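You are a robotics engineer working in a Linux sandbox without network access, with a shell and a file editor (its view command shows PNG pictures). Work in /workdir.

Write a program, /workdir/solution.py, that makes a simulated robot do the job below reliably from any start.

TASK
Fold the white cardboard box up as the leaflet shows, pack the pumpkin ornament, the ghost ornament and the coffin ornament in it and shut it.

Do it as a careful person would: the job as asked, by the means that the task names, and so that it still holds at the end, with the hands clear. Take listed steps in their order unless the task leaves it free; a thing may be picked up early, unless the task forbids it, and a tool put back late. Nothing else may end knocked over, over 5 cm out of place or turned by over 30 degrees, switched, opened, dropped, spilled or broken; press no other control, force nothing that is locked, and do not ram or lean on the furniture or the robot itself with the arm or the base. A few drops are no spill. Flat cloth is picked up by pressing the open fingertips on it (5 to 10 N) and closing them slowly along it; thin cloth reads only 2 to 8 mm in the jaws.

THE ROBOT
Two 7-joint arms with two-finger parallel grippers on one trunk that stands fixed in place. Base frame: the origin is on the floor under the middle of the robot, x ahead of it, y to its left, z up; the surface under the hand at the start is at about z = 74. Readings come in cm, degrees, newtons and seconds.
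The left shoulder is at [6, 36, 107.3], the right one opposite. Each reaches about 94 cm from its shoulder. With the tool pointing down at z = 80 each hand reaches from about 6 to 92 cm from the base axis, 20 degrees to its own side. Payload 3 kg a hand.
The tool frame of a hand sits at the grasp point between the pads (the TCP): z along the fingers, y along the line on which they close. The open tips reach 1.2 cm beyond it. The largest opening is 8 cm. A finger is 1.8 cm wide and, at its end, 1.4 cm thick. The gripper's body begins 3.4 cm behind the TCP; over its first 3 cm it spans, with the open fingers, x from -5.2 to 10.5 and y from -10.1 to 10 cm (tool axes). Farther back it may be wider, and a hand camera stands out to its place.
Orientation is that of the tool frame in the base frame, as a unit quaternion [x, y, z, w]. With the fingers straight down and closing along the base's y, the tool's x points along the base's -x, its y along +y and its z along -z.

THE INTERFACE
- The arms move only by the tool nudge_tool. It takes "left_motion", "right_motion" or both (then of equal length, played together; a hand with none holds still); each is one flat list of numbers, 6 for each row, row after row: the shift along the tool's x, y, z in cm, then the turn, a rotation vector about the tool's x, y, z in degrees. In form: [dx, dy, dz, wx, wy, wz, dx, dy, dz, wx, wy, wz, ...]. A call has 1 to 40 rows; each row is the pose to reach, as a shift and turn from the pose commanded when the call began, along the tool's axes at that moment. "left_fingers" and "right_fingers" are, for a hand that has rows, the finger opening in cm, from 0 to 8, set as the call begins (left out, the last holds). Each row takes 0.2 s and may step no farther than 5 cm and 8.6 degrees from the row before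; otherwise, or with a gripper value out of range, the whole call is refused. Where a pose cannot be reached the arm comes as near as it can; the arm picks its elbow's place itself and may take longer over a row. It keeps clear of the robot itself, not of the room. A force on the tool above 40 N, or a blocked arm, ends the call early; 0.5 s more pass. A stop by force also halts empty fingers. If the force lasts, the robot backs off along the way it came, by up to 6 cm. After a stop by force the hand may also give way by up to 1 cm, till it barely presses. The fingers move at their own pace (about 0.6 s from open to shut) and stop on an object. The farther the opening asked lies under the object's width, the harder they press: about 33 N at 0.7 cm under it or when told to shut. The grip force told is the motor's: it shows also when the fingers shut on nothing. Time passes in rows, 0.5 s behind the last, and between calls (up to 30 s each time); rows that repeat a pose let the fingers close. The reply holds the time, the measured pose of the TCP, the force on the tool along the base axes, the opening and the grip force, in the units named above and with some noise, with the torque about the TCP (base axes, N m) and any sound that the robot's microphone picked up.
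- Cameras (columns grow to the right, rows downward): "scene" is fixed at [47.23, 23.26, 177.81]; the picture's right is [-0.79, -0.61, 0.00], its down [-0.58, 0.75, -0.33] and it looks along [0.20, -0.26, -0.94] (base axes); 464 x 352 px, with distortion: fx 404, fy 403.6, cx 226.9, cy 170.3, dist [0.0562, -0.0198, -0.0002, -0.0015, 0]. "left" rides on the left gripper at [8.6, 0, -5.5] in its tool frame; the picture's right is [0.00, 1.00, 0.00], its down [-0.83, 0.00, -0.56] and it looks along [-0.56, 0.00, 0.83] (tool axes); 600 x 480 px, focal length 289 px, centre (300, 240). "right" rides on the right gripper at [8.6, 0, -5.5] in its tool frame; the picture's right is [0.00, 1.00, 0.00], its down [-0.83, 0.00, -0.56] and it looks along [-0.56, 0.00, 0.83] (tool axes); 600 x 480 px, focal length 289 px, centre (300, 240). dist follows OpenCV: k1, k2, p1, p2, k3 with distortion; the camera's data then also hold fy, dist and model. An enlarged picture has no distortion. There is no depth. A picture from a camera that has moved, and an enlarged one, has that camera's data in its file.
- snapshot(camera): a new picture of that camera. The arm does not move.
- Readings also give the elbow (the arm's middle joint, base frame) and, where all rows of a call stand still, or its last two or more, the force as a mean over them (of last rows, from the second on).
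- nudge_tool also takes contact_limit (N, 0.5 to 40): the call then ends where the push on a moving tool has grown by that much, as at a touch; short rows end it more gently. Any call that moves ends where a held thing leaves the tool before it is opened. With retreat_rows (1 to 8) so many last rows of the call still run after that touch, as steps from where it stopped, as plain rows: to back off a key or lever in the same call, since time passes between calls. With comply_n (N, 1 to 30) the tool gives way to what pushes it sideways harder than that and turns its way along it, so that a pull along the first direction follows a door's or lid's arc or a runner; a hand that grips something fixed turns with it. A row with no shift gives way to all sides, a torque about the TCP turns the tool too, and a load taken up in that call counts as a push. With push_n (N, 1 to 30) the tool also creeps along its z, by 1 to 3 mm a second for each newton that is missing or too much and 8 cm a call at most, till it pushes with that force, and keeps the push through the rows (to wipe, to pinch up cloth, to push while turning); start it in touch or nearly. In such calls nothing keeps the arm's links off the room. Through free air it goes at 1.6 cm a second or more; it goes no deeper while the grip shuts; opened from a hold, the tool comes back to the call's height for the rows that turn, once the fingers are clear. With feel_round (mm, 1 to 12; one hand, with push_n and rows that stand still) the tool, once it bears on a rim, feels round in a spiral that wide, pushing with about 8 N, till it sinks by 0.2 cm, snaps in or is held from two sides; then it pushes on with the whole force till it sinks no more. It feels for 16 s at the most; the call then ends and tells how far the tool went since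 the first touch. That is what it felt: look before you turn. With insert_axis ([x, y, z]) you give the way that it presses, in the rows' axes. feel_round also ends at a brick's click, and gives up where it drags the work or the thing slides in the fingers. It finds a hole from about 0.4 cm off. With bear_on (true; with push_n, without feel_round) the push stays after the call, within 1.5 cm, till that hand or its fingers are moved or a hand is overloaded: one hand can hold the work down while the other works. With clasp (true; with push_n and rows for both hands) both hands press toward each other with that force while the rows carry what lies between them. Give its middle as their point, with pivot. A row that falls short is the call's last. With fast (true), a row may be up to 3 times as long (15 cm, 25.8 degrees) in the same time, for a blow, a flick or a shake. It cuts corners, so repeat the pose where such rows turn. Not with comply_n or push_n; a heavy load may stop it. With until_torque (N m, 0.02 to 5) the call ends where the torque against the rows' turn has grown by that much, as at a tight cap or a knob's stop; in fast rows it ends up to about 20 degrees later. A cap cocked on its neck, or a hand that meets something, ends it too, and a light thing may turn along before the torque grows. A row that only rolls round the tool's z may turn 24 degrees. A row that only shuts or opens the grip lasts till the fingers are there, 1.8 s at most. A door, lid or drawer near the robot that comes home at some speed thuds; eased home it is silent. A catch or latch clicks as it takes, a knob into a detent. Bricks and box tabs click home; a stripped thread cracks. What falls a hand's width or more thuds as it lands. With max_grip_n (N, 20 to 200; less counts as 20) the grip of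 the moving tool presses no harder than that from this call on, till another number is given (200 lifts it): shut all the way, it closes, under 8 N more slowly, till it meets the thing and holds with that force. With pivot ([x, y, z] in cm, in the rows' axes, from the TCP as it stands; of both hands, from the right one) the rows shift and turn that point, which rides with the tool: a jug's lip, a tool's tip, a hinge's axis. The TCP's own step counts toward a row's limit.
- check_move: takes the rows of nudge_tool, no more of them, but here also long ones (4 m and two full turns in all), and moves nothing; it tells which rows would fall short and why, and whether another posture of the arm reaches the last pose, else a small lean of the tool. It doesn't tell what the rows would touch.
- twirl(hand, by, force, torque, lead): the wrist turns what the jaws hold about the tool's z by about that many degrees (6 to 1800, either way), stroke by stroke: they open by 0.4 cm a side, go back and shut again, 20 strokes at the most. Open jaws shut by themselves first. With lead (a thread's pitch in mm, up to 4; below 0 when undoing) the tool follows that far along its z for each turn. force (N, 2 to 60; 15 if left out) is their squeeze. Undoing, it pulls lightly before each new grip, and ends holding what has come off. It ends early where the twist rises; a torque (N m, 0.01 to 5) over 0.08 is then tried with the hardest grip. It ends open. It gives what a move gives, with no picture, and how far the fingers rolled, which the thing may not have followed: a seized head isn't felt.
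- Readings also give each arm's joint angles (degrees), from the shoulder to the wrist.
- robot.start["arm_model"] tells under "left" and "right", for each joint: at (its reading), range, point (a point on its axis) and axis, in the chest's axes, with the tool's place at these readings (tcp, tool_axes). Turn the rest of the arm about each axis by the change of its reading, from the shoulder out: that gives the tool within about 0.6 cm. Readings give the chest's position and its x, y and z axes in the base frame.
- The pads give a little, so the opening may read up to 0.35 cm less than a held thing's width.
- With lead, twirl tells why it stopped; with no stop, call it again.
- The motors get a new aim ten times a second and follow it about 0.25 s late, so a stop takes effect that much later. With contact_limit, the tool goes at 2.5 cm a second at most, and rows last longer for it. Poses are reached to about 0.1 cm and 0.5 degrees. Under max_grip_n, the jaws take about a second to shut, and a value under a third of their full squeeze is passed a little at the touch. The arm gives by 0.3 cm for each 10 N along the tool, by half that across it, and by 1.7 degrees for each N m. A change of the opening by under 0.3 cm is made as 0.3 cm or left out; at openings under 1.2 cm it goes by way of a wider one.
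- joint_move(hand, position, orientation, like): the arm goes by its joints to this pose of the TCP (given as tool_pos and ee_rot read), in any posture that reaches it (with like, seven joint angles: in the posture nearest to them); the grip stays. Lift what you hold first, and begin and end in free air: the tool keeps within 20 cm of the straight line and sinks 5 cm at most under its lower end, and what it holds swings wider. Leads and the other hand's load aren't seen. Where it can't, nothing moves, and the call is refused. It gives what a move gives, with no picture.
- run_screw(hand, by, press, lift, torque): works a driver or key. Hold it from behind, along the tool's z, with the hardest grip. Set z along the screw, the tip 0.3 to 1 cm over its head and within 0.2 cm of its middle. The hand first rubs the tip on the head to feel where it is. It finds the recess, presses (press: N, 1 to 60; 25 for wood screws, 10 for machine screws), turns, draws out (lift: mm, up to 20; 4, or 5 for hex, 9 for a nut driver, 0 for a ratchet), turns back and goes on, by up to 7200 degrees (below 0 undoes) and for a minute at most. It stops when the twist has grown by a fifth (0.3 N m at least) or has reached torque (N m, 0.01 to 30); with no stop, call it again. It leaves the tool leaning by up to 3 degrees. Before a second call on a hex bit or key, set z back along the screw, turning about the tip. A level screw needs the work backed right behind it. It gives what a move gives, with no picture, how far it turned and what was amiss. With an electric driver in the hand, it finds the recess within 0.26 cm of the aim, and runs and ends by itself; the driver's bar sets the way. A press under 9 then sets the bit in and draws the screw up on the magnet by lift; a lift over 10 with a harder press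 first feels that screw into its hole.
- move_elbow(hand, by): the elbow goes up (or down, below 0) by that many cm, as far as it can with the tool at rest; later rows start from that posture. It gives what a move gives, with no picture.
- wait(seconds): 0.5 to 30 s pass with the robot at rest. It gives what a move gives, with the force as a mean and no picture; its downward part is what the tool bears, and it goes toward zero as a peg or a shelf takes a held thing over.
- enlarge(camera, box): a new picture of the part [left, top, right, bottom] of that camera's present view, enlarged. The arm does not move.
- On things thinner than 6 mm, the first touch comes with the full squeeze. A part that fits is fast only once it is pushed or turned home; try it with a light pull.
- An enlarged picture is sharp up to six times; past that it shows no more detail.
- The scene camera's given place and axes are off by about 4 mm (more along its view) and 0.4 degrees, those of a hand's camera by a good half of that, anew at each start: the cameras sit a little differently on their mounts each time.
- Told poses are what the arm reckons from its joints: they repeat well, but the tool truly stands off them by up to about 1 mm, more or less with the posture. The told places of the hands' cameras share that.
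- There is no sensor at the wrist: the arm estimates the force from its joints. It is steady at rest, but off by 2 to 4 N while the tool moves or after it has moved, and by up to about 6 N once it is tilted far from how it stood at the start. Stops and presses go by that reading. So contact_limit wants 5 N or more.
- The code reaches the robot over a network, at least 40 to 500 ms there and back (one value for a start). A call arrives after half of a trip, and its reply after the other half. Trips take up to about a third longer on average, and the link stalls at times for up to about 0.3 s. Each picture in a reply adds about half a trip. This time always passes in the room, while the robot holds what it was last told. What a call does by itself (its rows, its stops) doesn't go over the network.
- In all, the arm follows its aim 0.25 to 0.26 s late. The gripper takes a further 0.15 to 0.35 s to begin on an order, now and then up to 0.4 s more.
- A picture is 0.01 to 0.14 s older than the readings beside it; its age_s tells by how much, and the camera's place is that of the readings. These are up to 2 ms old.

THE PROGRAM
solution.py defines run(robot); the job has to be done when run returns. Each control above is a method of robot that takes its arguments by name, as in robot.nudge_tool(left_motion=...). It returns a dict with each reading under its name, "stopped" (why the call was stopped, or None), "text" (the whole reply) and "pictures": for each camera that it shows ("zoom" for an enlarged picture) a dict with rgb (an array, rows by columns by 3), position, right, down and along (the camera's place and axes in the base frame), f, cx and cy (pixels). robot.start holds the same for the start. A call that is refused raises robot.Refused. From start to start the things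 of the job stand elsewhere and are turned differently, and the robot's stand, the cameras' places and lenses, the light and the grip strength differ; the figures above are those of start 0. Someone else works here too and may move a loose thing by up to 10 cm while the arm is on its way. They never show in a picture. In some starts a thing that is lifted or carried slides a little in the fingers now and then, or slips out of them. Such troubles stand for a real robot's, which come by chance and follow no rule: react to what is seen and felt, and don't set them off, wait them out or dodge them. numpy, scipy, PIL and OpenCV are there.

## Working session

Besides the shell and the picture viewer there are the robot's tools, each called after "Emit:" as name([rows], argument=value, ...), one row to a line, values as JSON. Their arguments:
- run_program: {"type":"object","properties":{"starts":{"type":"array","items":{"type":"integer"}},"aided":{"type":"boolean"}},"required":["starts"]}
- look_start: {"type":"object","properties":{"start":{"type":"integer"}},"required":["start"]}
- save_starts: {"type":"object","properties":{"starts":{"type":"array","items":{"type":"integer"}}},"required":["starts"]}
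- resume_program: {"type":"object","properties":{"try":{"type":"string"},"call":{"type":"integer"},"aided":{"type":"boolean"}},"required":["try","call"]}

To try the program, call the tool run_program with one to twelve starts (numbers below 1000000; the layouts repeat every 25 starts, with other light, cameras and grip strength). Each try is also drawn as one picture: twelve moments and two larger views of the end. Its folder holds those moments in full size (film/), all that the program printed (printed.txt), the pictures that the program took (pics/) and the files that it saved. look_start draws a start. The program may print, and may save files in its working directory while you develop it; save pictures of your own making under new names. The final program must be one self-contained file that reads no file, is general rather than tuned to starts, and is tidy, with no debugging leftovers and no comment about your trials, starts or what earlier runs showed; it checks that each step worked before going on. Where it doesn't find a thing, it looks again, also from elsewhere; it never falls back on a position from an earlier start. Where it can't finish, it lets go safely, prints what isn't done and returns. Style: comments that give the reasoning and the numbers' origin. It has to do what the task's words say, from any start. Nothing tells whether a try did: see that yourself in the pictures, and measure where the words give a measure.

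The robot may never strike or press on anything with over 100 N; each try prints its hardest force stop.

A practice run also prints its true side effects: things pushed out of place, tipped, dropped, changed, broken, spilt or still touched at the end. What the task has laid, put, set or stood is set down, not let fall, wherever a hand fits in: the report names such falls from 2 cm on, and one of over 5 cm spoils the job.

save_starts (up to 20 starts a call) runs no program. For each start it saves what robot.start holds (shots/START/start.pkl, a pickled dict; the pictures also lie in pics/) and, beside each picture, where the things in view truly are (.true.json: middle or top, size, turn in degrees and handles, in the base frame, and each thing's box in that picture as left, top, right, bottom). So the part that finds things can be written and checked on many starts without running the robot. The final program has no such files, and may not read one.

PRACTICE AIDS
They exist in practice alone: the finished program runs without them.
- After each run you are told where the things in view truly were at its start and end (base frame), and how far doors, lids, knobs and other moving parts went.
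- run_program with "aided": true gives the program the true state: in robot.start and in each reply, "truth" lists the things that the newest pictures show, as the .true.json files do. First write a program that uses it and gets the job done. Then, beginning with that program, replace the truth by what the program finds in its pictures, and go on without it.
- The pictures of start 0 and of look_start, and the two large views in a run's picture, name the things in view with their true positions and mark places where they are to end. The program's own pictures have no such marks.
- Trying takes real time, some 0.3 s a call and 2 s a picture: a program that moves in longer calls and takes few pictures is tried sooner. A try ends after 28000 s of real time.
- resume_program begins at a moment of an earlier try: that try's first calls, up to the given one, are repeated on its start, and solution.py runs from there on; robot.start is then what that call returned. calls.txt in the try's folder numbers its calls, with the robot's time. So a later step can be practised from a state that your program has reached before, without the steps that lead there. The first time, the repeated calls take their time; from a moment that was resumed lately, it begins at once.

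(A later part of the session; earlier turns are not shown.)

```bash
cd /workdir && sed -n 280,330p src/e_job.py && cat src/d_look.py
```

```text
        box, hand = self.box, self.box.front

        def at(*place):  # 5 cm off the middle, so the fingers take in an ear and one of the tabs
            return self.jaws(*place).shifted(box.u * -5)

        self.move(hand, at(-7.5, 9, 5, 4.6), at(-6.5, 7.4, 5, 4.6), fingers=4.6)
        self.move(hand, at(-2.3, 7.4, 15, 4.6), at(-0.2, 6.9, 30, 4.6), at(1.6, 6.6, 36, 4.6), at(3.6, 6.4, 36, 4.6),
                  step=0.5, swing=3, hold=1)
        self.move(hand, at(3.1, 6.2, 36, 4.6), at(3.3, 5.52, 32, 4.6), step=0.5, swing=3, hold=1)
        for place in ((3.26, 4.4, 26, 4.2), (3, 3.6, 20, 3.6), (2.63, 3, 15, 3), (2.8, 1.3, 3, 3), (1.9, 1.25, 0, 2.1)):
            self.work(hand, at(*place), fingers=place[3], step=0.35, swing=3, hold=2)
        self.release(box.back)  # the sides must be free to give for the last of the fold

    def seat_tabs(self):
        """With the fingers astride the double wall: squeeze its tabs over their slots and press them in."""
        box, hand = self.box, self.box.front

        def astride(up):
            return self.jaws(1.7, up, 0, 2.1).shifted(box.u * -5)

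        self.work(hand, astride(1.25), step=0.4)
        for _ in range(3):
            # The tabs scrape over the floor. Told to shut, the fingers stop at that drag with little
            # force, so they are asked in step by step till the wall has its finished 0.9 cm.
            for _ in range(5):
                width = self.opening(hand)
                self.work(hand, fingers=width - 0.7 if width > 1.9 else 0, hold=4)
                if self.opening(hand) < 1.15:
                    break
            # Eased just enough to slide, they keep the tabs there while the palm comes down on the top.
            self.work(hand, fingers=0.97, hold=3)
            self.press(hand, astride(0.8), 28, touching=True)
            self.work(hand, astride(1.25), step=0.3)
            if self.clicks >= 2:
                break
        self.work(hand, fingers=8, hold=4)  # a wall that is not locked would cling to narrower fingers
        self.move(box.back, self.aim[box.back].shifted(self.aim[box.back].axes[:, 2] * -8))
        self.move(hand, astride(7), step=1.2)
        self.station(box.back, out=LID_STATION)
        self.box = box.folded(TRAY if self.clicks else FRONT_SHAPES["rolled"])
        self.look(hand, "front wall", out=11)
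        if not self.box.locked:
            raise Trouble("the front wall sprang open")
        # The flat palm leaves the top 10 degrees short of level; a fingertip over each tab does the rest.
        top = resting(leaning(0, -box.v), self.box.at(0, -7.7, HEIGHT + 0.25), 7)
        self.fly(hand, top.up(1.2), fingers=7)
        self.press(hand, top, 30)
        self.release(hand)

    def lock_front_wall(self):
        """Each of the two tabs clicks as it goes home."""
# -------------------------------------------------------------------- looking

# The middle of the part of a hand's picture that its fingers leave free, in the tool frame.
SIGHT = np.array([-sind(17.6), 0, cosd(17.6)])
HAND_BALLS = [((0, 0, -1), 3), ((0, -6.5, -7), 5), ((0, 0, -7), 6), ((0, 6.5, -7), 5), (CAMERA, 3),
              ((0, 0, -14), 6)]
WRIST = np.array([0, 0, -21])
GOOD_FIT = 0.55  # share of the box's edges found in place; a right fit has 0.8 or more


def toward_shoulder(hand, place, line):
    """Axes of an upright hand with its camera along the line, on the side the wrist manages best."""
    return tool_axes(-UP, line if line @ (SHOULDER[hand] - place) > 0 else -line)


def overhead(hand, target, height, spin=0):
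    """An upright hand that looks at the target, drawn in to a reach that is easy at that height."""
    out = (target - SHOULDER[hand]) * [1, 1, 0]
    place = SHOULDER[hand] + out * min(1, 66 / np.linalg.norm(out)) + UP * (TABLE + height)
    return Pose(place, upright(np.degrees(np.arctan2(out[1], out[0])) + spin))


class Lookout(Arms):
    """Keeps track of where the box is and how far it is folded."""

    def __init__(self, robot):
        super().__init__(robot)
        self.box = None
        self.mounts = dict.fromkeys((*HANDS, "scene"), np.zeros(6))
        self.strip = self.tint = None

    def angle(self, crease):
        return self.box.angles.get(crease, 0)

    def picture(self, camera):
        self.wait(0.5)  # a picture is a little older than its readings, so the hand must be at rest
        data = self.robot.snapshot(camera=camera)["pictures"][camera]
        blockers = []
        for hand in set(HANDS) - {camera}:
            place, axes = self.pose(hand)
            blockers += [(place + axes @ centre, radius) for centre, radius in HAND_BALLS]
            blockers += [(centre, 9) for centre in np.linspace(place + axes @ WRIST, self.reading[f"{hand}_elbow"], 6)]
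        return Picture(camera, data, self.mounts[camera], blockers)

    def measure(self, pictures, creases=()):
        """Bring the box up to date. The creases named may stand at any angle, the others as before."""
        box = self.box
        if creases:
            rough, share = locate(box, pictures, apart_from(creases))
            box = rough if share > GOOD_FIT else box
        for crease in creases:
            box = scan_crease(box, pictures, crease)
        box, share = locate(box, pictures)
        if share < GOOD_FIT:
            raise Trouble("the box is not where it should be")
        self.box = box

    def find_box(self, creases=()):
        """From the scene camera roughly, then from both hands exactly."""
        for hand in HANDS:
            self.park(hand)
        first, last, sure = self.strip is None, self.box, apart_from(creases)
        scene = self.picture("scene")
        rough = search_box(scene, None if first else last, creases)
        self.box = rough = fit_box(rough, [scene], sure, reach=1.5)[0]
        # The first time, the flat blank also serves to find how each camera sits on its mount,
        # which takes views from several heights and sides.
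        pictures = []
        for hand in HANDS:
            target = self.box.at(0, 17 if hand == self.box.back else -4, 0)
            for height, spin in ((27, 0), (17, 65), (21, -65)) if first else ((24, 0),):
                self.fly(hand, overhead(hand, target, height, spin))
                pictures.append(self.picture(hand))
            self.park(hand)
        if first:
            pictures.append(scene)
            for reach in (1.5, 0.9):
                self.box = fit_box(self.box, pictures, calibrate=True, reach=reach)[0]
        else:  # from afar a flat panel can pass for the end of the box, so more starts are tried
            starts = [last] + [rough.moved(*rough.at(0, v, 0)[:2], rough.yaw) for v in (0, -3, 3)]
            self.box = max((locate(start, pictures, sure) for start in starts), key=lambda fit: fit[1])[0]
        self.measure(pictures, creases)
        if first:
            self.mounts = {picture.camera: picture.mount for picture in pictures}
            self.tint = card_tint(self.box, [picture for picture in pictures if picture.camera == "right"])
            self.strip = free_strip(scene, self.box, card_tint(self.box, [scene]))

    def outward(self, hand):
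        return self.box.v if hand == self.box.back else -self.box.v

    def station(self, hand, axes=None, fingers=None, out=17):
        """To the hand's own end of the box. Only there is it far enough from the other to turn."""
        place = self.box.origin + self.outward(hand) * out + UP * 20.5
        self.move(hand, self.aim[hand].at_least(TABLE + 9), Pose(place, self.aim[hand].axes))
        if axes is not None:
            self.fly(hand, Pose(place, axes), fingers)

    def look(self, hand, *creases, out=17):
        """Leaning like this, the camera sees the table from 3 cm behind the hand to 28 cm ahead."""
        self.station(hand, leaning(33, self.outward(hand)), out=out)
        self.measure([self.picture(hand)], creases)

    def look_down(self, hand, *creases, u=0):
        """A look that is in reach however the box lies."""
        self.fly(hand, overhead(hand, self.box.at(u, 0, 0) + self.outward(hand) * 7, 22))
        self.measure([self.picture(hand)], creases)

    def spot(self, name, near, span, scale):
        """Match an ornament in the right hand's picture, within span cm of a place."""
        ranges = [(middle - span, middle + span) for middle in near[:2]]
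        return match_ornament(name, Plan(self.picture("right"), *ranges, ORNAMENT_TOP, scale, self.tint))

    def inspect(self, name, place, line):
        """Look nearly straight down from close by, so that no wall hides it. None if it isn't there."""
        pose = part_at(toward_shoulder("right", place, line), CAMERA + SIGHT * 18, place)
        out = (pose.place - SHOULDER["right"]) * [1, 1, 0]
        self.fly("right", pose.shifted(-unit(out) * max(0, np.linalg.norm(out) - 79)))
        score, middle, head = self.spot(name, place, 8, 10)
        return (middle, head) if score > 0.55 else None

    def find_ornament(self, name):
        """Gives its middle and the way its head points; the right hand is then just above it."""
        beside = np.array([68, self.strip[0] - 7, TABLE])  # what bounds the free strip there is the board
        for place in (beside, beside + [10, 0, 0], self.box.at(0, 0, 0), self.box.at(0, -20 * self.box.lid_side, 0),
                      beside - [0, 14, 0], beside - [12, 0, 0]):
            self.fly("right", overhead("right", place - [6, 0, 0], 27))  # the camera sees most ahead of the hand
            score, middle, head = self.spot(name, place, 22, 6)
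            found = score > 0.45 and self.inspect(name, middle, head)
            if found:
                return found
        raise Trouble(f"the {name} is nowhere to be seen")
```

```bash
cd /workdir && cat src/a_model.py src/c_motion.py
```

```text
"""Fold the mailer box from its flat blank, pack the three ornaments and shut it.

Units are cm, degrees, newtons and seconds. Places on the box are given as (u, v, z):
u runs across it, away from the robot, v along it toward the lid, z up from the table.
"""
from collections import namedtuple

import cv2
import numpy as np
from scipy import ndimage
from scipy.optimize import least_squares
from scipy.spatial.transform import Rotation

UP = np.array([0.0, 0.0, 1.0])
HANDS = ("left", "right")
TABLE = 74.0  # height of the work surface, as the task gives it


class Trouble(Exception):
    """A step did not come out as it should."""


class Dropped(Trouble):
    """The robot reports that what it held has left the fingers."""


# ---------------------------------------------------------------- small maths

def sind(angle):
    return np.sin(np.radians(angle))


def cosd(angle):
    return np.cos(np.radians(angle))


def unit(vector):
    return np.asarray(vector, float) / np.linalg.norm(vector)


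def turn(axis, angle):
    """Rotation matrix about an axis."""
    return Rotation.from_rotvec(unit(axis) * angle, degrees=True).as_matrix()


def wrapped(angle):
    return (angle + 180) % 360 - 180


def ramp(value, low, high):
    """0 at low, 1 at high, and no more beyond them."""
    return np.clip((value - low) / (high - low), 0, 1)


def both_halves(half):
    return half + [(-x, y) for x, y in half[::-1]]


def steps(start, end, size):
    """Evenly spaced values after start up to end, at most size apart."""
    return np.linspace(start, end, max(1, int(np.ceil(abs(end - start) / size))) + 1)[1:]


# -------------------------------------------------------------------- the box

# The die-cut blank, measured in rectified close-up pictures. Each number is a crease.
CARD = 0.28      # thickness
SIDE = 7.65      # u of the side walls' creases
END = 8.15       # v of the front and back walls' creases
EAR = 7.88       # v of the ears' creases
WALL = 4.91      # from a wall's crease to its top
HEIGHT = WALL + CARD / 2
WING = 7.29      # u of the wings' creases
LID = 15.22      # from the lid's crease to the flap's
INNER_END = 18.45  # -v of the inner wall's free edge, between its tabs
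FLAP_END = 32.38   # v of the flap's free edge
WING_WIDTH = 4.02
WHERE = {1: "far", -1: "near"}
WHICH = {1: "back", -1: "front"}


def side_name(su):
    return f"{WHERE[su]} side"


def ear_name(su, sv):
    return f"{WHERE[su]} {WHICH[sv]} ear"


def wing_name(su):
    return f"{WHERE[su]} wing"


def blank_panels():
    """name: (parent, point on its crease, crease axis, convex outline); parents come first."""
    top, flap = END + WALL, END + WALL + LID
    panels = {
        "base": (None, None, None, both_halves([(SIDE, -END), (SIDE, END)])),
        "front wall": ("base", (0, -END), (-1, 0), both_halves([(7.8, -top), (7.8, -END)])),
        "wall top": ("front wall", (0, -top), (-1, 0), both_halves([(7.4, -13.7), (7.4, -top)])),
        "inner wall": ("wall top", (0, -13.7), (-1, 0), both_halves([(7.09, -INNER_END), (7.4, -13.7)])),
        "back wall": ("base", (0, END), (1, 0), both_halves([(SIDE, END), (SIDE, top)])),
        "lid": ("back wall", (0, top), (1, 0), both_halves([(WING, top), (WING, flap)])),
        "flap": ("lid", (0, flap), (1, 0), both_halves([(6.71, flap), (5.55, FLAP_END)])),
    }
    for su in (1, -1):
        def mirrored(outline):
            return [(su * u, v) for u, v in outline][::su]

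        panels[side_name(su)] = ("base", (su * SIDE, 0), (0, -su), mirrored(
            [(SIDE, -EAR), (12.55, -EAR), (12.55, EAR), (SIDE, EAR)]))
        panels[ear_name(su, -1)] = (side_name(su), (0, -EAR), (-1, 0), mirrored(
            [(8, -EAR), (8, -13.8), (11.37, -13.8), (12.36, -11.82), (12.36, -EAR)]))
        panels[ear_name(su, 1)] = (side_name(su), (0, EAR), (1, 0), mirrored(
            [(8, EAR), (12.36, EAR), (12.36, 11.45), (11.37, 13.43), (8, 13.43)]))
        panels[wing_name(su)] = ("lid", (su * WING, 0), (0, -su), mirrored(
            [(WING, 13.7), (8.04, 13.85), (8.85, 14.38), (9.72, 15.3), (10.53, 16.6),
             (11.31, 18.17), (11.31, 26.03), (WING, 27.62)]))
        panels[f"{WHERE[su]} tab"] = ("inner wall", (0, -INNER_END), (-1, 0), mirrored(
            [(2.5, -18.74), (5.9, -18.74), (5.9, -INNER_END), (2.5, -INNER_END)]))
    return {name: (*hinge, np.array(outline)) for name, (*hinge, outline) in panels.items()}


PANELS = blank_panels()
# Once the inner wall's tabs are in their slots, they hold all these creases at fixed angles.
TRAY = {"front wall": 89.5, "wall top": 88, "inner wall": 91,
        **{side_name(su): 89 for su in WHERE}, **{ear_name(su, sv): 90 for su in WHERE for sv in WHICH}}
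# Where the three creases of the front wall come to rest after each stroke, as long as it isn't locked.
FRONT_SHAPES = {stroke: dict(zip(("front wall", "wall top", "inner wall"), angles)) for stroke, angles in
                (("lifted", (0, 7, 0)), ("raised", (51, 32, 3)), ("rolled", (52, 48, 58)))}


def hanging_on(creases):
    """The panels that move with any of these creases."""
    family = list(creases)
    for name, (parent, *_) in PANELS.items():
        if parent in family and name not in family:
            family.append(name)
    return family


def apart_from(creases):
    return [name for name in PANELS if name not in hanging_on(creases)]


def within(outline, points):
    """Which points lie inside a convex, anticlockwise outline."""
    along = np.roll(outline, -1, axis=0) - outline
    offset = points[:, None, :2] - outline
    return (along[:, 0] * offset[..., 1] - along[:, 1] * offset[..., 0] >= 0).all(axis=1)


class Box:
    """Where the box stands and how far each crease is folded."""

    def __init__(self, x, y, yaw, angles=None):
        self.x, self.y, self.yaw = x, y, wrapped(yaw)
        self.angles = dict(angles or {})
        self.locked = self.angles.get("front wall", 0) > 82  # unlocked, it springs much further back
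        if self.locked:
            self.angles.update(TRAY)
        self.origin = np.array([x, y, TABLE])
        self.v = np.array([-sind(yaw), cosd(yaw), 0.0])
        self.lid_side = 1 if self.v[1] > 0 else -1  # +1 with the lid to the robot's left
        self.u = np.cross(self.v, UP) * self.lid_side
        # Each hand works at the end that lies on its own side, so the arms never cross.
        self.back, self.front = HANDS[::self.lid_side]

    def at(self, u, v, z):
        return self.origin + self.u * u + self.v * v + UP * z

    def moved(self, x, y, yaw):
        return Box(x, y, yaw, self.angles)

    def folded(self, angles):
        return Box(self.x, self.y, self.yaw, {**self.angles, **angles})

    def frames(self):
        """name: (matrix, offset) that take a point of the flat blank to the base frame."""
        frames = {"base": (np.column_stack([self.u, self.v, UP]), self.origin)}
        for name, (parent, point, axis, _) in PANELS.items():
            if parent:
                fold = turn([*axis, 0], self.angles.get(name, 0))
                point = np.array([*point, CARD / 2])
                matrix, offset = frames[parent]
                frames[name] = (matrix @ fold, matrix @ (point - fold @ point) + offset)
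        return frames

    def corners(self):
        """name: the panel's corners in the base frame."""
        return {name: np.insert(PANELS[name][3], 2, CARD / 2, axis=1) @ matrix.T + offset
                for name, (matrix, offset) in self.frames().items()}


# --------------------------------------------------------------------- motion

# The hand in its tool frame, from the robot's description and from touching the table.
TIP = 1.18       # the fingertips end this far beyond the tool's point
THICK = 1.38     # a fingertip, along the closing line
HALF_WIDE = 0.9  # half a fingertip, across that line
PALM = -3.4
CAMERA = np.array([8.6, 0, -5.5])
STIFFNESS = 33   # N for each cm by which a hand stays behind its aim
SHOULDER = {"left": np.array([6, 36, 0]), "right": np.array([6, -36, 0])}  # seen from above
CLEAR = TABLE + 16  # at this height the tool's point passes over everything on the mat


class Pose(namedtuple("Pose", "place axes")):
    def shifted(self, shift):
        return Pose(self.place + shift, self.axes)

    def up(self, rise):
        return self.shifted(UP * rise)

    def at_least(self, height):
        return self.up(max(0, height - self.place[2]))

    def turned(self, centre, axis, angle):
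        matrix = turn(axis, angle)
        return Pose(centre + matrix @ (self.place - centre), matrix @ self.axes)


def tool_axes(fingers, camera):
    """The tool's axes from where its fingers point and on which side its camera is."""
    z = unit(fingers)
    x = unit(camera - z * (camera @ z))
    return np.column_stack([x, np.cross(z, x), z])


def leaning(lean, toward, camera_on_top=True):
    """Axes of a hand that leans that way and closes across it."""
    camera = UP * sind(lean) - toward * cosd(lean)
    return tool_axes(-toward * sind(lean) - UP * cosd(lean), camera if camera_on_top else -camera)


def upright(heading):
    """Axes of a hand that points down, its camera turned that far from the robot's side."""
    return tool_axes(-UP, -np.array([cosd(heading), sind(heading), 0]))


def heading_of(axes):
    return np.degrees(np.arctan2(-axes[1, 0], -axes[0, 0]))


def tip_corners(axes, opening=0):
    """The corners of the fingers' ends, from the tool's point."""
    return np.array([[x, side * (opening / 2 + y), TIP] for x in (-HALF_WIDE, HALF_WIDE)
                     for side in (-1, 1) for y in (0, THICK)]) @ axes.T


def resting(axes, point, opening=0):
    """The pose in which the fingertips' lowest edge has its middle on the point."""
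    corners = tip_corners(axes, opening)
    return Pose(point - corners[corners[:, 2] < corners[:, 2].min() + 0.02].mean(0), axes)


def part_at(axes, part, point):
    """The pose that puts a part of the hand, given in the tool frame, on the point."""
    return Pose(point - axes @ part, axes)


def against(axes, crease, flat, angle, radius):
    """Shut fingers against the outer face of a panel, which lay along flat and stands at angle."""
    along, outward = flat * cosd(angle) + UP * sind(angle), flat * sind(angle) - UP * cosd(angle)
    corners = tip_corners(axes)
    gaps = corners @ outward
    weights = np.exp((gaps.min() - gaps) / 0.12)  # so the touch passes smoothly from corner to corner
    touch = weights @ corners / weights.sum()
    touch += outward * (gaps.min() - touch @ outward)
    return Pose(crease + along * radius + outward * CARD / 2 - touch, axes)


def between(start, way, step, swing):
    """Poses from start through the way, at most step cm and swing degrees apart."""
    rows = []
    for end in way:
        spin = Rotation.from_matrix(start.axes.T @ end.axes).as_rotvec()
        size = max(np.linalg.norm(end.place - start.place) / step, np.degrees(np.linalg.norm(spin)) / swing)
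        rows += [Pose(start.place + (end.place - start.place) * share,
                      start.axes @ Rotation.from_rotvec(spin * share).as_matrix())
                 for share in steps(0, 1, 1 / max(1, size - 1e-6))]
        start = end
    return rows


class Arms:
    """Moves the hands through poses in the base frame.

    The robot takes rows relative to the pose it was last told, so that aim is kept here. A hand
    presses by being aimed into the work, and how far it lags behind tells the force more finely
    than the force reading does.
    """

    def __init__(self, robot):
        self.robot, self.reading = robot, robot.start
        self.aim = {hand: self.pose(hand) for hand in HANDS}
        self.clicks = 0

    def pose(self, hand):
        return Pose(np.array(self.reading[f"{hand}_tool_pos"], float),
                    Rotation.from_quat(self.reading[f"{hand}_ee_rot"]).as_matrix())

    def lag(self, hand):
        return self.pose(hand).place - self.aim[hand].place

    def opening(self, hand):
        return self.reading[f"{hand}_grip_width"]

    def wait(self, seconds):
        self.reading = self.robot.wait(seconds=seconds)

    def motion(self, hand, rows):
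        place, axes = self.aim[hand]
        return {f"{hand}_motion": [round(float(number), 4) for row in rows for number in (
            *axes.T @ (row.place - place), *Rotation.from_matrix(axes.T @ row.axes).as_rotvec(degrees=True))]}

    def reaches(self, hand, way):
        return "every row is in reach" in self.robot.check_move(**self.motion(hand, way))["text"]

    def move(self, hand, *way, fingers=None, step=3.5, swing=8, hold=0, **options):
        """Go through the poses, step cm in each 0.2 s row, and stay for hold rows."""
        rows = between(self.aim[hand], way or [self.aim[hand]], step, swing)
        rows += rows[-1:] * hold
        if fingers is not None:
            options[f"{hand}_fingers"] = fingers
        while rows:
            batch, rows = rows[:40], rows[40:]
            self.reading = self.robot.nudge_tool(**self.motion(hand, batch), **options)
            options.pop(f"{hand}_fingers", None)
            text, stopped = self.reading["text"], self.reading["stopped"]
            self.clicks += sum(line.count("click") for line in text.splitlines() if line.startswith("heard"))
            if stopped:  # a stop leaves both hands aimed where they are
                self.aim = {each: self.pose(each) for each in HANDS}
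                raise (Dropped if "held thing" in stopped else Trouble)(stopped)
            if "out of reach" in text:
                self.aim[hand] = self.pose(hand)
                raise Trouble(f"the {hand} hand fell short of a pose")
            self.aim[hand] = batch[-1]

    def work(self, hand, pose=None, **options):
        """A move with card between the fingers; card that gives is taken for a dropped thing."""
        pose = pose or self.aim[hand]
        for _ in range(3):
            try:
                return self.move(hand, pose, **options)
            except Dropped:
                pass
        raise Trouble("the card keeps slipping from the fingers")

    def fly(self, hand, pose, fingers=None, height=CLEAR):
        """Up, across and down to a pose in free air."""
        start, end = self.aim[hand].at_least(height), pose.at_least(height)
        if start.place[2] > self.aim[hand].place[2]:
            self.move(hand, start)
        headings = heading_of(start.axes), heading_of(end.axes)
        # The wrist can't swing the camera round by the far side.
        by_way = [Pose((start.place + end.place) / 2, upright(np.mean(headings)))] * int(np.ptp(headings) > 100)
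        self.move(hand, *by_way, end, fingers=fingers)
        if end.place[2] > pose.place[2]:
            self.move(hand, pose, step=1.3)  # slow enough for the force stop to act in time

    def park(self, hand):
        """Beside the table, out of the scene camera's way. A joint move also makes the aim exact."""
        pose = Pose(SHOULDER[hand] * [1, 1.15, 1] + [32, 0, TABLE + 26], upright(0))
        self.move(hand, self.aim[hand].at_least(CLEAR))
        self.move(hand, Pose(pose.place, self.aim[hand].axes))
        self.fly(hand, pose)
        self.reading = self.robot.joint_move(
            hand=hand, position=pose.place.tolist(), orientation=Rotation.from_matrix(pose.axes).as_quat().tolist(),
            like=self.robot.start[f"{hand}_joint angles"])

    def raise_elbow(self, hand):
        """An elbow that has drifted inward would bring the wrist down on the other arm."""
        self.reading = self.robot.move_elbow(hand=hand, by=10)

    def feel(self, hand, pose, depth):
        """Sink from the pose, 10 N at a time, till the hand rests on something. Gives its height."""
        self.move(hand, pose, step=0.5, hold=1)
        idle = self.lag(hand)[2]
        for sunk in steps(0, depth, 0.3):
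            self.move(hand, pose.up(-sunk), step=0.2, hold=1)
            if self.lag(hand)[2] - idle > 0.13:
                return self.pose(hand).place[2]
        raise Trouble(f"the {hand} hand felt nothing where it should have touched")

    def press(self, hand, pose, force, touching=False):
        """Press down on what lies at the pose with about that force, and stay so."""
        self.work(hand, pose.up(0 if touching else 0.4), step=0.4, hold=2)
        idle = 0 if touching else self.reading[f"{hand}_force"][2]
        # A loaded arm gives outward by 0.015 cm for each N, so the aim is drawn in by as much.
        inward = unit((SHOULDER[hand] - pose.place) * [1, 1, 0]) * 0.015
        depth, expected = 0.25, 5
        for _ in range(6):
            self.work(hand, pose.up(-depth).shifted(inward * expected), step=0.2, hold=3)
            felt = self.reading[f"{hand}_force"][2] - idle
            if felt > force - 3:
                return
            deeper = min(0.7, (force - felt) / STIFFNESS)
            depth, expected = depth + deeper, min(force, felt + 28 * deeper)
        if felt < force / 2:
            raise Trouble(f"the {hand} hand found nothing to press on")

    def release(self, hand):
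        """End a press and rise clear."""
        here = Pose(self.pose(hand).place, self.aim[hand].axes)
        self.move(hand, here.up(0.2), here.up(1.5), step=0.4)
```

```bash
cd /workdir && cat src/b_vision.py
```

```text
# --------------------------------------------------------------------- vision

FINGER_ROW = 310  # a hand's own fingers fill its camera's picture from this row down


class Picture:
    """A picture with its camera. blockers are (centre, radius) balls around the other arm."""

    def __init__(self, camera, data, mount=np.zeros(6), blockers=()):
        self.camera, self.data, self.mount, self.blockers = camera, data, mount, blockers
        self.rgb = np.asarray(data["rgb"], np.float32)
        # Card is far brighter than the mat in red and than the wood in blue.
        white = cv2.GaussianBlur((self.rgb[..., 0] + 2 * self.rgb[..., 2]) / 3, (0, 0), 0.7)
        self.white = white / np.percentile(white, 97)
        self.log = cv2.GaussianBlur(np.log(self.rgb + 15), (0, 0), 0.7)

    def place(self, mount=None):
        """The camera's position and axes, put right by the error of its mount."""
        mount = self.mount if mount is None else mount
        axes = np.column_stack([self.data[key] for key in ("right", "down", "along")])
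        position = np.asarray(self.data["position"]) + axes @ mount[:3]
        return position, axes @ Rotation.from_rotvec(mount[3:], degrees=True).as_matrix()

    def project(self, points, mount=None):
        position, axes = self.place(mount)
        local = (np.asarray(points) - position) @ axes
        depth = np.maximum(local[..., 2], 0.1)
        x, y = local[..., 0] / depth, local[..., 1] / depth
        if self.data.get("dist") is not None:
            k1, k2, p1, p2, k3 = self.data["dist"]
            r2 = np.minimum(x * x + y * y, 1.0)
            gain = 1 + k1 * r2 + k2 * r2 ** 2 + k3 * r2 ** 3
            x, y = (x * gain + 2 * p1 * x * y + p2 * (r2 + 2 * x * x),
                    y * gain + p1 * (r2 + 2 * y * y) + 2 * p2 * x * y)
        f = self.data["f"]
        # Pixel centres lie at half-integers in the camera's data and at integers in the array.
        return np.stack([self.data["cx"] + f * x, self.data["cy"] + self.data.get("fy", f) * y], -1) - 0.5

    def shows(self, points):
        """Which points are inside the picture and not behind a hand or an arm."""
        pixels = self.project(points)
        rows, columns = self.white.shape
        limit = [columns - 4, rows - 4 if self.camera == "scene" else FINGER_ROW]
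        seen = ((pixels > 3) & (pixels < limit)).all(axis=-1)
        eye = self.place()[0]
        rays = points - eye
        for centre, radius in self.blockers:
            share = np.clip(rays @ (centre - eye) / (rays * rays).sum(-1), 0, 1)
            seen &= np.linalg.norm(eye + rays * share[..., None] - centre, axis=-1) > radius
        return seen


class Plan:
    """A picture redrawn as seen from straight above; rows run along x and columns along y."""

    def __init__(self, picture, xs, ys, height, scale, tint=1):
        self.corner, self.scale = np.array([xs[0], ys[0]]), scale
        self.x, self.y = np.meshgrid(np.arange(*xs, 1 / scale), np.arange(*ys, 1 / scale), indexing="ij")
        points = np.dstack([self.x, self.y, np.full_like(self.x, height)])
        self.rgb = cv2.remap(picture.rgb, np.float32(picture.project(points)), None, cv2.INTER_LINEAR) / tint
        self.seen = picture.shows(points)


def card_tint(box, pictures):
    """The colour cast of these pictures of the flat blank, which is white."""
    points = np.array([box.at(u, v, CARD) for u in range(-6, 7, 2) for v in range(-6, 27, 2)])
    colour = np.median(np.concatenate([
        picture.rgb[tuple(np.int32(picture.project(points)[picture.shows(points)]).T[::-1])]
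        for picture in pictures]), axis=0)
    return colour / colour.mean()


def shadow(box, eye, corner, scale, shape, panels=PANELS):
    """Mask of the table that those panels of the box hide from the eye."""
    mask = np.zeros(shape, np.uint8)
    for points in map(box.corners().get, panels):
        flat = points + (points - eye) * ((points[:, 2:] - TABLE) / (eye[2] - points[:, 2:]))
        cv2.fillConvexPoly(mask, np.int32((flat[:, 1::-1] - corner[::-1]) * scale * 16), 1, shift=4)
    return mask


def search_box(picture, last=None, creases=()):
    """Rough pose of the box in a scene picture: where it is brightest against its surround.

    Without a last pose it looks for the flat blank all over the mat. The panels on the creases
    named may stand at any angle, so they count neither way.
    """
    scale, half = 2, 38  # px per cm, and cm from the base's middle that hold the whole blank
    plan = Plan(picture, (20, 115), (-50, 70), TABLE, scale)
    _, green, blue = cv2.split(plan.rgb)
    greenness = np.where(plan.seen & (green > blue), green / (plan.rgb[..., 0] + 10), 0)
    mat = greenness > np.percentile(greenness[plan.seen], 90)
    blue = np.minimum(blue / np.median(blue[mat]), 2)  # so that nothing counts for more than card does
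    start, reach, swing = (last, 14, 42) if last else (Box(plan.x.mean(), plan.y.mean(), 0), np.inf, 180)
    best = (-np.inf,)
    for yaw in start.yaw + np.arange(-swing, swing + 1, 3):
        box = start.moved(start.x, start.y, yaw)
        frame = picture.place()[0], start.origin[:2] - half, scale, (2 * half * scale + 1,) * 2
        inside = shadow(box, *frame, apart_from(creases))
        covered = shadow(box, *frame) | shadow(box.folded(dict.fromkeys(creases, 0)), *frame)
        ring = cv2.dilate(inside, np.ones((7, 7), np.uint8)) & (1 - covered)
        score = cv2.filter2D(blue, -1, np.float32(inside / inside.sum() - ring / ring.sum()))
        score[np.hypot(plan.x - start.x, plan.y - start.y) > reach] = -np.inf
        cell = np.unravel_index(score.argmax(), score.shape)
        best = max(best, (score[cell], plan.x[cell], plan.y[cell], yaw))
    return start.moved(*best[1:])


def free_strip(picture, box, tint):
    """The y range in which the mat is bare, or under the box, all across the working depth."""
    scale = 4
    plan = Plan(picture, (54, 76), (-50, 60), TABLE, scale, tint)
    under = shadow(box, picture.place()[0], plan.corner, scale, plan.x.shape)
    red, green, blue = cv2.split(cv2.GaussianBlur(plan.rgb, (0, 0), 0.7))
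    mat = (green > 1.2 * red) & (green > blue)  # green/red is about 1.43 on it and 0.8 on wood
    free = mat | (cv2.dilate(under, np.ones((7, 7), np.uint8)) > 0) | ~plan.seen
    # Crumbs and the mat's grid lines are under 1 cm across.
    free = ~ndimage.binary_opening(~free, np.ones((scale, scale)))
    labels, _ = ndimage.label(free.all(axis=0))
    ys = plan.y[0][labels == np.bincount(labels[labels > 0]).argmax()]
    return ys[0], ys[-1]


def rim_samples():
    """Points every half cm round each panel, with the outward direction and whether the edge is cut."""
    names, points, outward = [], [], []
    for name, (*_, outline) in PANELS.items():
        for a, b in zip(outline, np.roll(outline, -1, axis=0)):
            count = int(np.linalg.norm(b - a) / 0.5)
            for share in np.linspace(0, 1, count + 1)[1:-1]:
                names.append(name)
                points.append([*(a + (b - a) * share), 0])
                outward.append(np.cross(unit([*(b - a), 0]), UP))
    points, outward = np.array(points), np.array(outward)
    joined = [within(panel[3], points + 0.05 * outward) for panel in PANELS.values()]
    # The folded wall's top, lit from above between two shaded faces, shows like a cut strip.
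    top = np.array(names) == "wall top"
    points[top] += outward[top] * CARD / 2
    return np.array(names), points, outward, ~np.any(joined, axis=0) | top


RIM_NAME, RIM_POINT, RIM_OUTWARD, RIM_CUT = rim_samples()
RIM_PANEL = np.array([list(PANELS).index(name) for name in RIM_NAME])


def placed(frames, panel, points):
    """Points of the flat blank, each on the panel with that index, in the base frame."""
    matrices, offsets = (np.array(part) for part in zip(*(frames[name] for name in PANELS)))
    return np.einsum("nij,nj->ni", matrices[panel], points) + offsets[panel]


def first_hit(frames, eye, points):
    """How far beyond each point its ray from the eye first meets card; negative if before it."""
    nearest = np.full(len(points), np.inf)
    for name, (matrix, offset) in frames.items():
        start, rays = (eye - offset) @ matrix, (points - eye) @ matrix
        for face in (0, CARD):
            share = (face - start[2]) / np.where(np.abs(rays[:, 2]) < 1e-6, 1e-6, rays[:, 2])
            hit = (share > 0) & within(PANELS[name][3], start + rays * share[:, None])
            nearest = np.where(hit, np.minimum(nearest, share), nearest)
    return (nearest - 1) * np.linalg.norm(points - eye, axis=1)


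def edge_axes(picture, rim, along):
    """Pixels of points on an edge, and the directions across and along the edge there."""
    pixels = picture.project(rim)
    tangent = picture.project(along) - pixels
    tangent /= np.linalg.norm(tangent, axis=1, keepdims=True) + 1e-9
    return pixels, tangent[:, ::-1] * [1, -1], tangent


def cross_sections(pixels, normal, tangent, offsets):
    """Spots at those offsets across each edge. Three side by side even out the pattern of the flutes."""
    return (pixels[:, None, None] + normal[:, None, None] * offsets[:, None, None]
            + tangent[:, None, None] * np.array([-1.5, 0, 1.5])[:, None])


class Edges:
    """The places in a picture at which a white face of the box should give way to something darker.

    That is so at each cut edge, whose flutes are dark, and at a crease with the table behind it.
    """

    def __init__(self, box, picture, panels=PANELS):
        frames, eye = box.frames(), picture.place()[0]
        pick = np.isin(RIM_NAME, list(panels))
        panel, local, outward = RIM_PANEL[pick], RIM_POINT[pick].copy(), RIM_OUTWARD[pick]
        rim = placed(frames, panel, local)
        facing = ((placed(frames, panel, local + UP) - rim) * (eye - rim)).sum(1)
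        local[:, 2] = CARD * (facing > 0)
        rim, along, inner, outer = (placed(frames, panel, local + shift) for shift in (
            0, 0.1 * np.cross(UP, outward), -0.6 * outward, 0.55 * outward))
        pixels, normal, tangent = edge_axes(picture, rim, along)
        width = ((pixels - picture.project(inner)) * normal).sum(1)
        normal *= np.sign(width)[:, None]
        beyond = first_hit(frames, eye, outer)
        use = (picture.shows(rim) & (np.abs(width) > 0.8)       # not seen edge-on
               & (first_hit(frames, eye, rim) > -0.3) & (first_hit(frames, eye, inner) > -0.3)
               & np.where(RIM_CUT[pick], beyond > 0.5, np.isinf(beyond)))  # no slit to a neighbour
        self.picture, self.panel, self.local = picture, panel[use], local[use]
        self.pixels, self.normal, self.tangent = pixels[use], normal[use], tangent[use]

    def drops(self, offsets):
        """The fall in whiteness per px at these offsets along each normal."""
        def profile(shift):
            spots = cross_sections(self.pixels, self.normal, self.tangent, offsets + shift)
            return ndimage.map_coordinates(self.picture.white, [spots[..., 1], spots[..., 0]],
                                           order=1, mode="nearest").mean(-1)
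        return profile(-0.5) - profile(0.5)

    def find(self, reach):
        """Look for each edge within reach px; sets found (px) and weight (0 where there is none)."""
        offsets = np.arange(-reach, reach + 0.1, 0.25)
        drops = np.maximum(self.drops(offsets), 0)
        peak = (drops * (1 - 0.4 * np.abs(offsets) / reach)).argmax(axis=1)
        near = drops ** 2 * (np.abs(offsets - offsets[peak, None]) < 1.3) + 1e-12
        self.found = self.pixels + self.normal * (near @ offsets / near.sum(1))[:, None]
        # Card against the mat falls by about 0.2 a px, grain and print by under 0.02.
        self.weight = np.clip((drops[np.arange(len(peak)), peak] - 0.02) / 0.06, 0, 1)

    def misses(self, frames, mount):
        pixels = self.picture.project(placed(frames, self.panel, self.local), mount)
        return ((self.found - pixels) * self.normal).sum(1)


def fit_box(box, pictures, panels=PANELS, calibrate=False, reach=0.9):
    """Fit the box's pose and its bent creases to those panels' edges, first sought within reach cm.

    With calibrate, the errors of the cameras' mounts are fitted too and left in the pictures.
    Gives the box and the share of its edges that were found in place, 0 if they don't fix the pose.
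    """
    creases = [name for name in panels if box.angles.get(name) and not (box.locked and name in TRAY)]
    cameras = sorted({picture.camera for picture in pictures}) if calibrate else []
    # Pose, swelling of bright areas by blur (px), creases, mounts: first guess and how far it may be off.
    guess = np.array([box.x, box.y, box.yaw, 0] + [box.angles.get(name, 0) for name in creases]
                     + [0] * 6 * len(cameras), float)
    spread = np.array([5, 5, 10, 0.3] + [5] * len(creases) + [0.25] * 6 * len(cameras))

    def unpack(values):
        mounts = dict(zip(cameras, values[4 + len(creases):].reshape(-1, 6)))
        return box.moved(*values[:3]).folded(dict(zip(creases, values[4:]))), mounts

    def misses(values):
        trial, mounts = unpack(values)
        frames = trial.frames()
        return np.concatenate([edges.misses(frames, mounts.get(edges.picture.camera))
                               for edges in views]) - values[3]

    values = guess.copy()
    for stage in (1, 0.5, 0.25, 0):
        trial, mounts = unpack(values)
        views, widest = [], 0
        for picture in pictures:
            picture.mount = mounts.get(picture.camera, picture.mount)
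            views.append(Edges(trial, picture, panels))
            distance = np.linalg.norm(picture.place()[0] - box.origin)
            pixels = max(2.5, stage * reach * picture.data["f"] / distance)
            views[-1].find(pixels)
            widest = max(widest, pixels)
        weight = np.concatenate([edges.weight for edges in views])
        if weight.sum() < 20:
            return box, 0.0
        for scale in (widest / 2, widest / 5):  # px; misses beyond this count less and less
            trust = np.sqrt(weight / (1 + (misses(values) / scale) ** 2) ** 2)
            result = least_squares(lambda x: np.r_[trust * misses(x), (x - guess) / spread], values,
                                   method="lm", max_nfev=8 * len(values))
            values = result.x
    trial, mounts = unpack(values)
    for picture in pictures:
        picture.mount = mounts.get(picture.camera, picture.mount)
    doubt = np.sqrt(np.diag(np.linalg.inv(result.jac.T @ result.jac)))
    share = np.mean((weight > 0.15) & (np.abs(misses(values)) < 1.5))
    return trial, share if doubt[:2].max() < 0.3 else 0.0


def locate(box, pictures, panels=PANELS):
    """The fit from that pose or, unless it is clearly right, the best from eight poses round it."""
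    best, share = fit_box(box, pictures, panels)
    for angle in range(0, 360, 45):
        if share > 0.8:
            break
        other = fit_box(box.moved(box.x + 1.5 * cosd(angle), box.y + 1.5 * sind(angle), box.yaw), pictures, panels)
        if other[1] > share + 0.05:
            best, share = other
    return best, share


def edge_support(box, pictures, name):
    """How well the edges of one panel, and of those on it, show where the box has them.

    A face may be in shade or seen edge-on, so any sharp change of colour counts as an edge.
    """
    family, frames = hanging_on([name]), box.frames()
    sharp = RIM_CUT & ((RIM_NAME != "wall top") | (box.angles.get("wall top", 0) > 45))
    for child in family[1:]:
        _, point, (x, y), _ = PANELS[child]
        if box.angles.get(child, 0) > 45:
            sharp |= (RIM_NAME == child) & (np.abs((RIM_POINT[:, :2] - point) @ [y, -x]) < 0.01)
    pick = sharp & np.isin(RIM_NAME, family)
    rim, along = (placed(frames, RIM_PANEL[pick], RIM_POINT[pick] + UP * CARD / 2 + shift)
                  for shift in (0, 0.1 * np.cross(UP, RIM_OUTWARD[pick])))
    total = 0
    for picture in pictures:
        spots = cross_sections(*edge_axes(picture, rim, along), np.arange(-3, 4))
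        profile = cv2.remap(picture.log, np.float32(spots.reshape(len(rim), -1, 2)), None, cv2.INTER_LINEAR)
        change = np.abs(np.diff(profile.reshape(*spots.shape[:3], 3).mean(2), axis=1)).max(axis=(1, 2))
        seen = picture.shows(rim) & (first_hit(frames, picture.place()[0], rim) > -0.5)
        # Grain and flutes change by under 4 % a px, edges by 20. A missing edge speaks against the box.
        total += ((ramp(change, 0.04, 0.2) - 0.3) * seen).sum()
    return total


def scan_crease(box, pictures, name):
    """The box with one crease at the angle that shows best; as it is, if that shows half as well."""
    shapes = [box] + [box.folded(shape) for shape in FRONT_SHAPES.values() if name == "front wall"]
    trials = [shape.folded({name: angle}) for shape in shapes for angle in range(0, 100, 3)]  # none stays bent further
    supports = [edge_support(trial, pictures, name) for trial in trials]
    enough = max(supports) - abs(max(supports)) / 2 - 1
    return box if edge_support(box, pictures, name) > enough else trials[np.argmax(supports)]


# Outline, marks on the face and the best grip's place along the length, from rectified close-ups.
Ornament = namedtuple("Ornament", "outline marks grip width")
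ORNAMENTS = {
    "ghost": Ornament(both_halves([(2.07, -2.55), (1.85, 0.9), (1.5, 1.9), (0.6, 2.6)]),
                      [(-0.53, 1.0), (0.53, 1.0), (0, -0.25)], 0.0, 4.1),
    "coffin": Ornament(both_halves([(1.07, -2.7), (1.88, 1.0), (1.05, 2.7)]),
                       [(-0.75, 0.5), (0, 0.5), (0.7, 0.6)], 0.5, 3.8),
    "pumpkin": Ornament(both_halves([(1.15, -2.45), (2.1, -1.7), (2.55, -0.6), (2.35, 0.4), (1.6, 1.2),
                                     (0.45, 1.55), (0.3, 2.3)]),
                        [(-0.75, 0.2), (0.75, 0.2), (-0.7, -1.2), (0.7, -1.2)], -0.5, 5.1),
}
ORNAMENT_TOP = TABLE + 2.3  # 1.8 thick; halfway between lying on the mat and on the 0.9 board


def likeness(name, plan):
    """0 to 1 for each spot: how much it has that ornament's colour. Ratios don't mind the light."""
    red, green, blue = cv2.split(plan.rgb + 1)
    if name == "coffin":  # blue/green is about 1.8 and red/green 1.6
        return np.float32(ramp(blue / green, 1.2, 1.45) * ramp(red / green, 1.1, 1.3) * plan.seen)
    if name == "pumpkin":  # green/red is about 0.5, and over 0.7 on wood
        like, light = ramp(green / red, 0.68, 0.58) * ramp(blue / green, 0.9, 0.7), red
    else:  # blue/red is over 0.85, and under 0.7 on wood; green/red is over 1.4 on the mat
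        like, light = ramp(blue / red, 0.7, 0.82) * ramp(green / red, 1.3, 1.18), blue
    # Their marks and shaded sides have much the same hue, but are far darker than the face.
    brightest = ndimage.maximum_filter(light * (like > 0.5), int(1.5 * plan.scale)) + 1
    return np.float32(like * ramp(light / brightest, 0.6, 0.85) * plan.seen)


def match_ornament(name, plan):
    """Best (score, middle, direction of its head).

    The score is 0.65 to 0.9 where colour, outline and face agree, and under 0.4 for the colour alone.
    """
    ornament, like, half = ORNAMENTS[name], likeness(name, plan), int(4 * plan.scale)
    best = (-np.inf,)
    for angle in range(0, 360, 4):
        head, across = np.array([cosd(angle), sind(angle)]), np.array([sind(angle), -cosd(angle)])

        def pixels(points):  # in sixteenths, column first
            return np.int32((np.array(points) @ [across, head] * plan.scale + half)[:, ::-1] * 16)

        body, marks = np.zeros((2, 2 * half + 1, 2 * half + 1), np.uint8)
        cv2.fillPoly(body, [pixels(ornament.outline)], 1, shift=4)
        for mark in pixels(ornament.marks):
            cv2.circle(marks, tuple(map(int, mark)), int(0.2 * plan.scale * 16), 1, -1, shift=4)
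        ring = cv2.dilate(body, np.ones((plan.scale + 1,) * 2, np.uint8)) - body
        body -= marks
        score = cv2.filter2D(like, -1, np.float32(body / body.sum() - marks / marks.sum() / 2
                                                  - ring / ring.sum() / 2), borderType=cv2.BORDER_CONSTANT)
        # A thing that is cut off by the picture's edge would seem to have an outline there.
        score[ndimage.minimum_filter(plan.seen, 6 * plan.scale, mode="constant") == 0] = 0
        cell = np.unravel_index(score.argmax(), score.shape)
        if score[cell] > best[0]:
            best = score[cell], np.array([plan.x[cell], plan.y[cell], ORNAMENT_TOP]), np.r_[head, 0]
    return best
```

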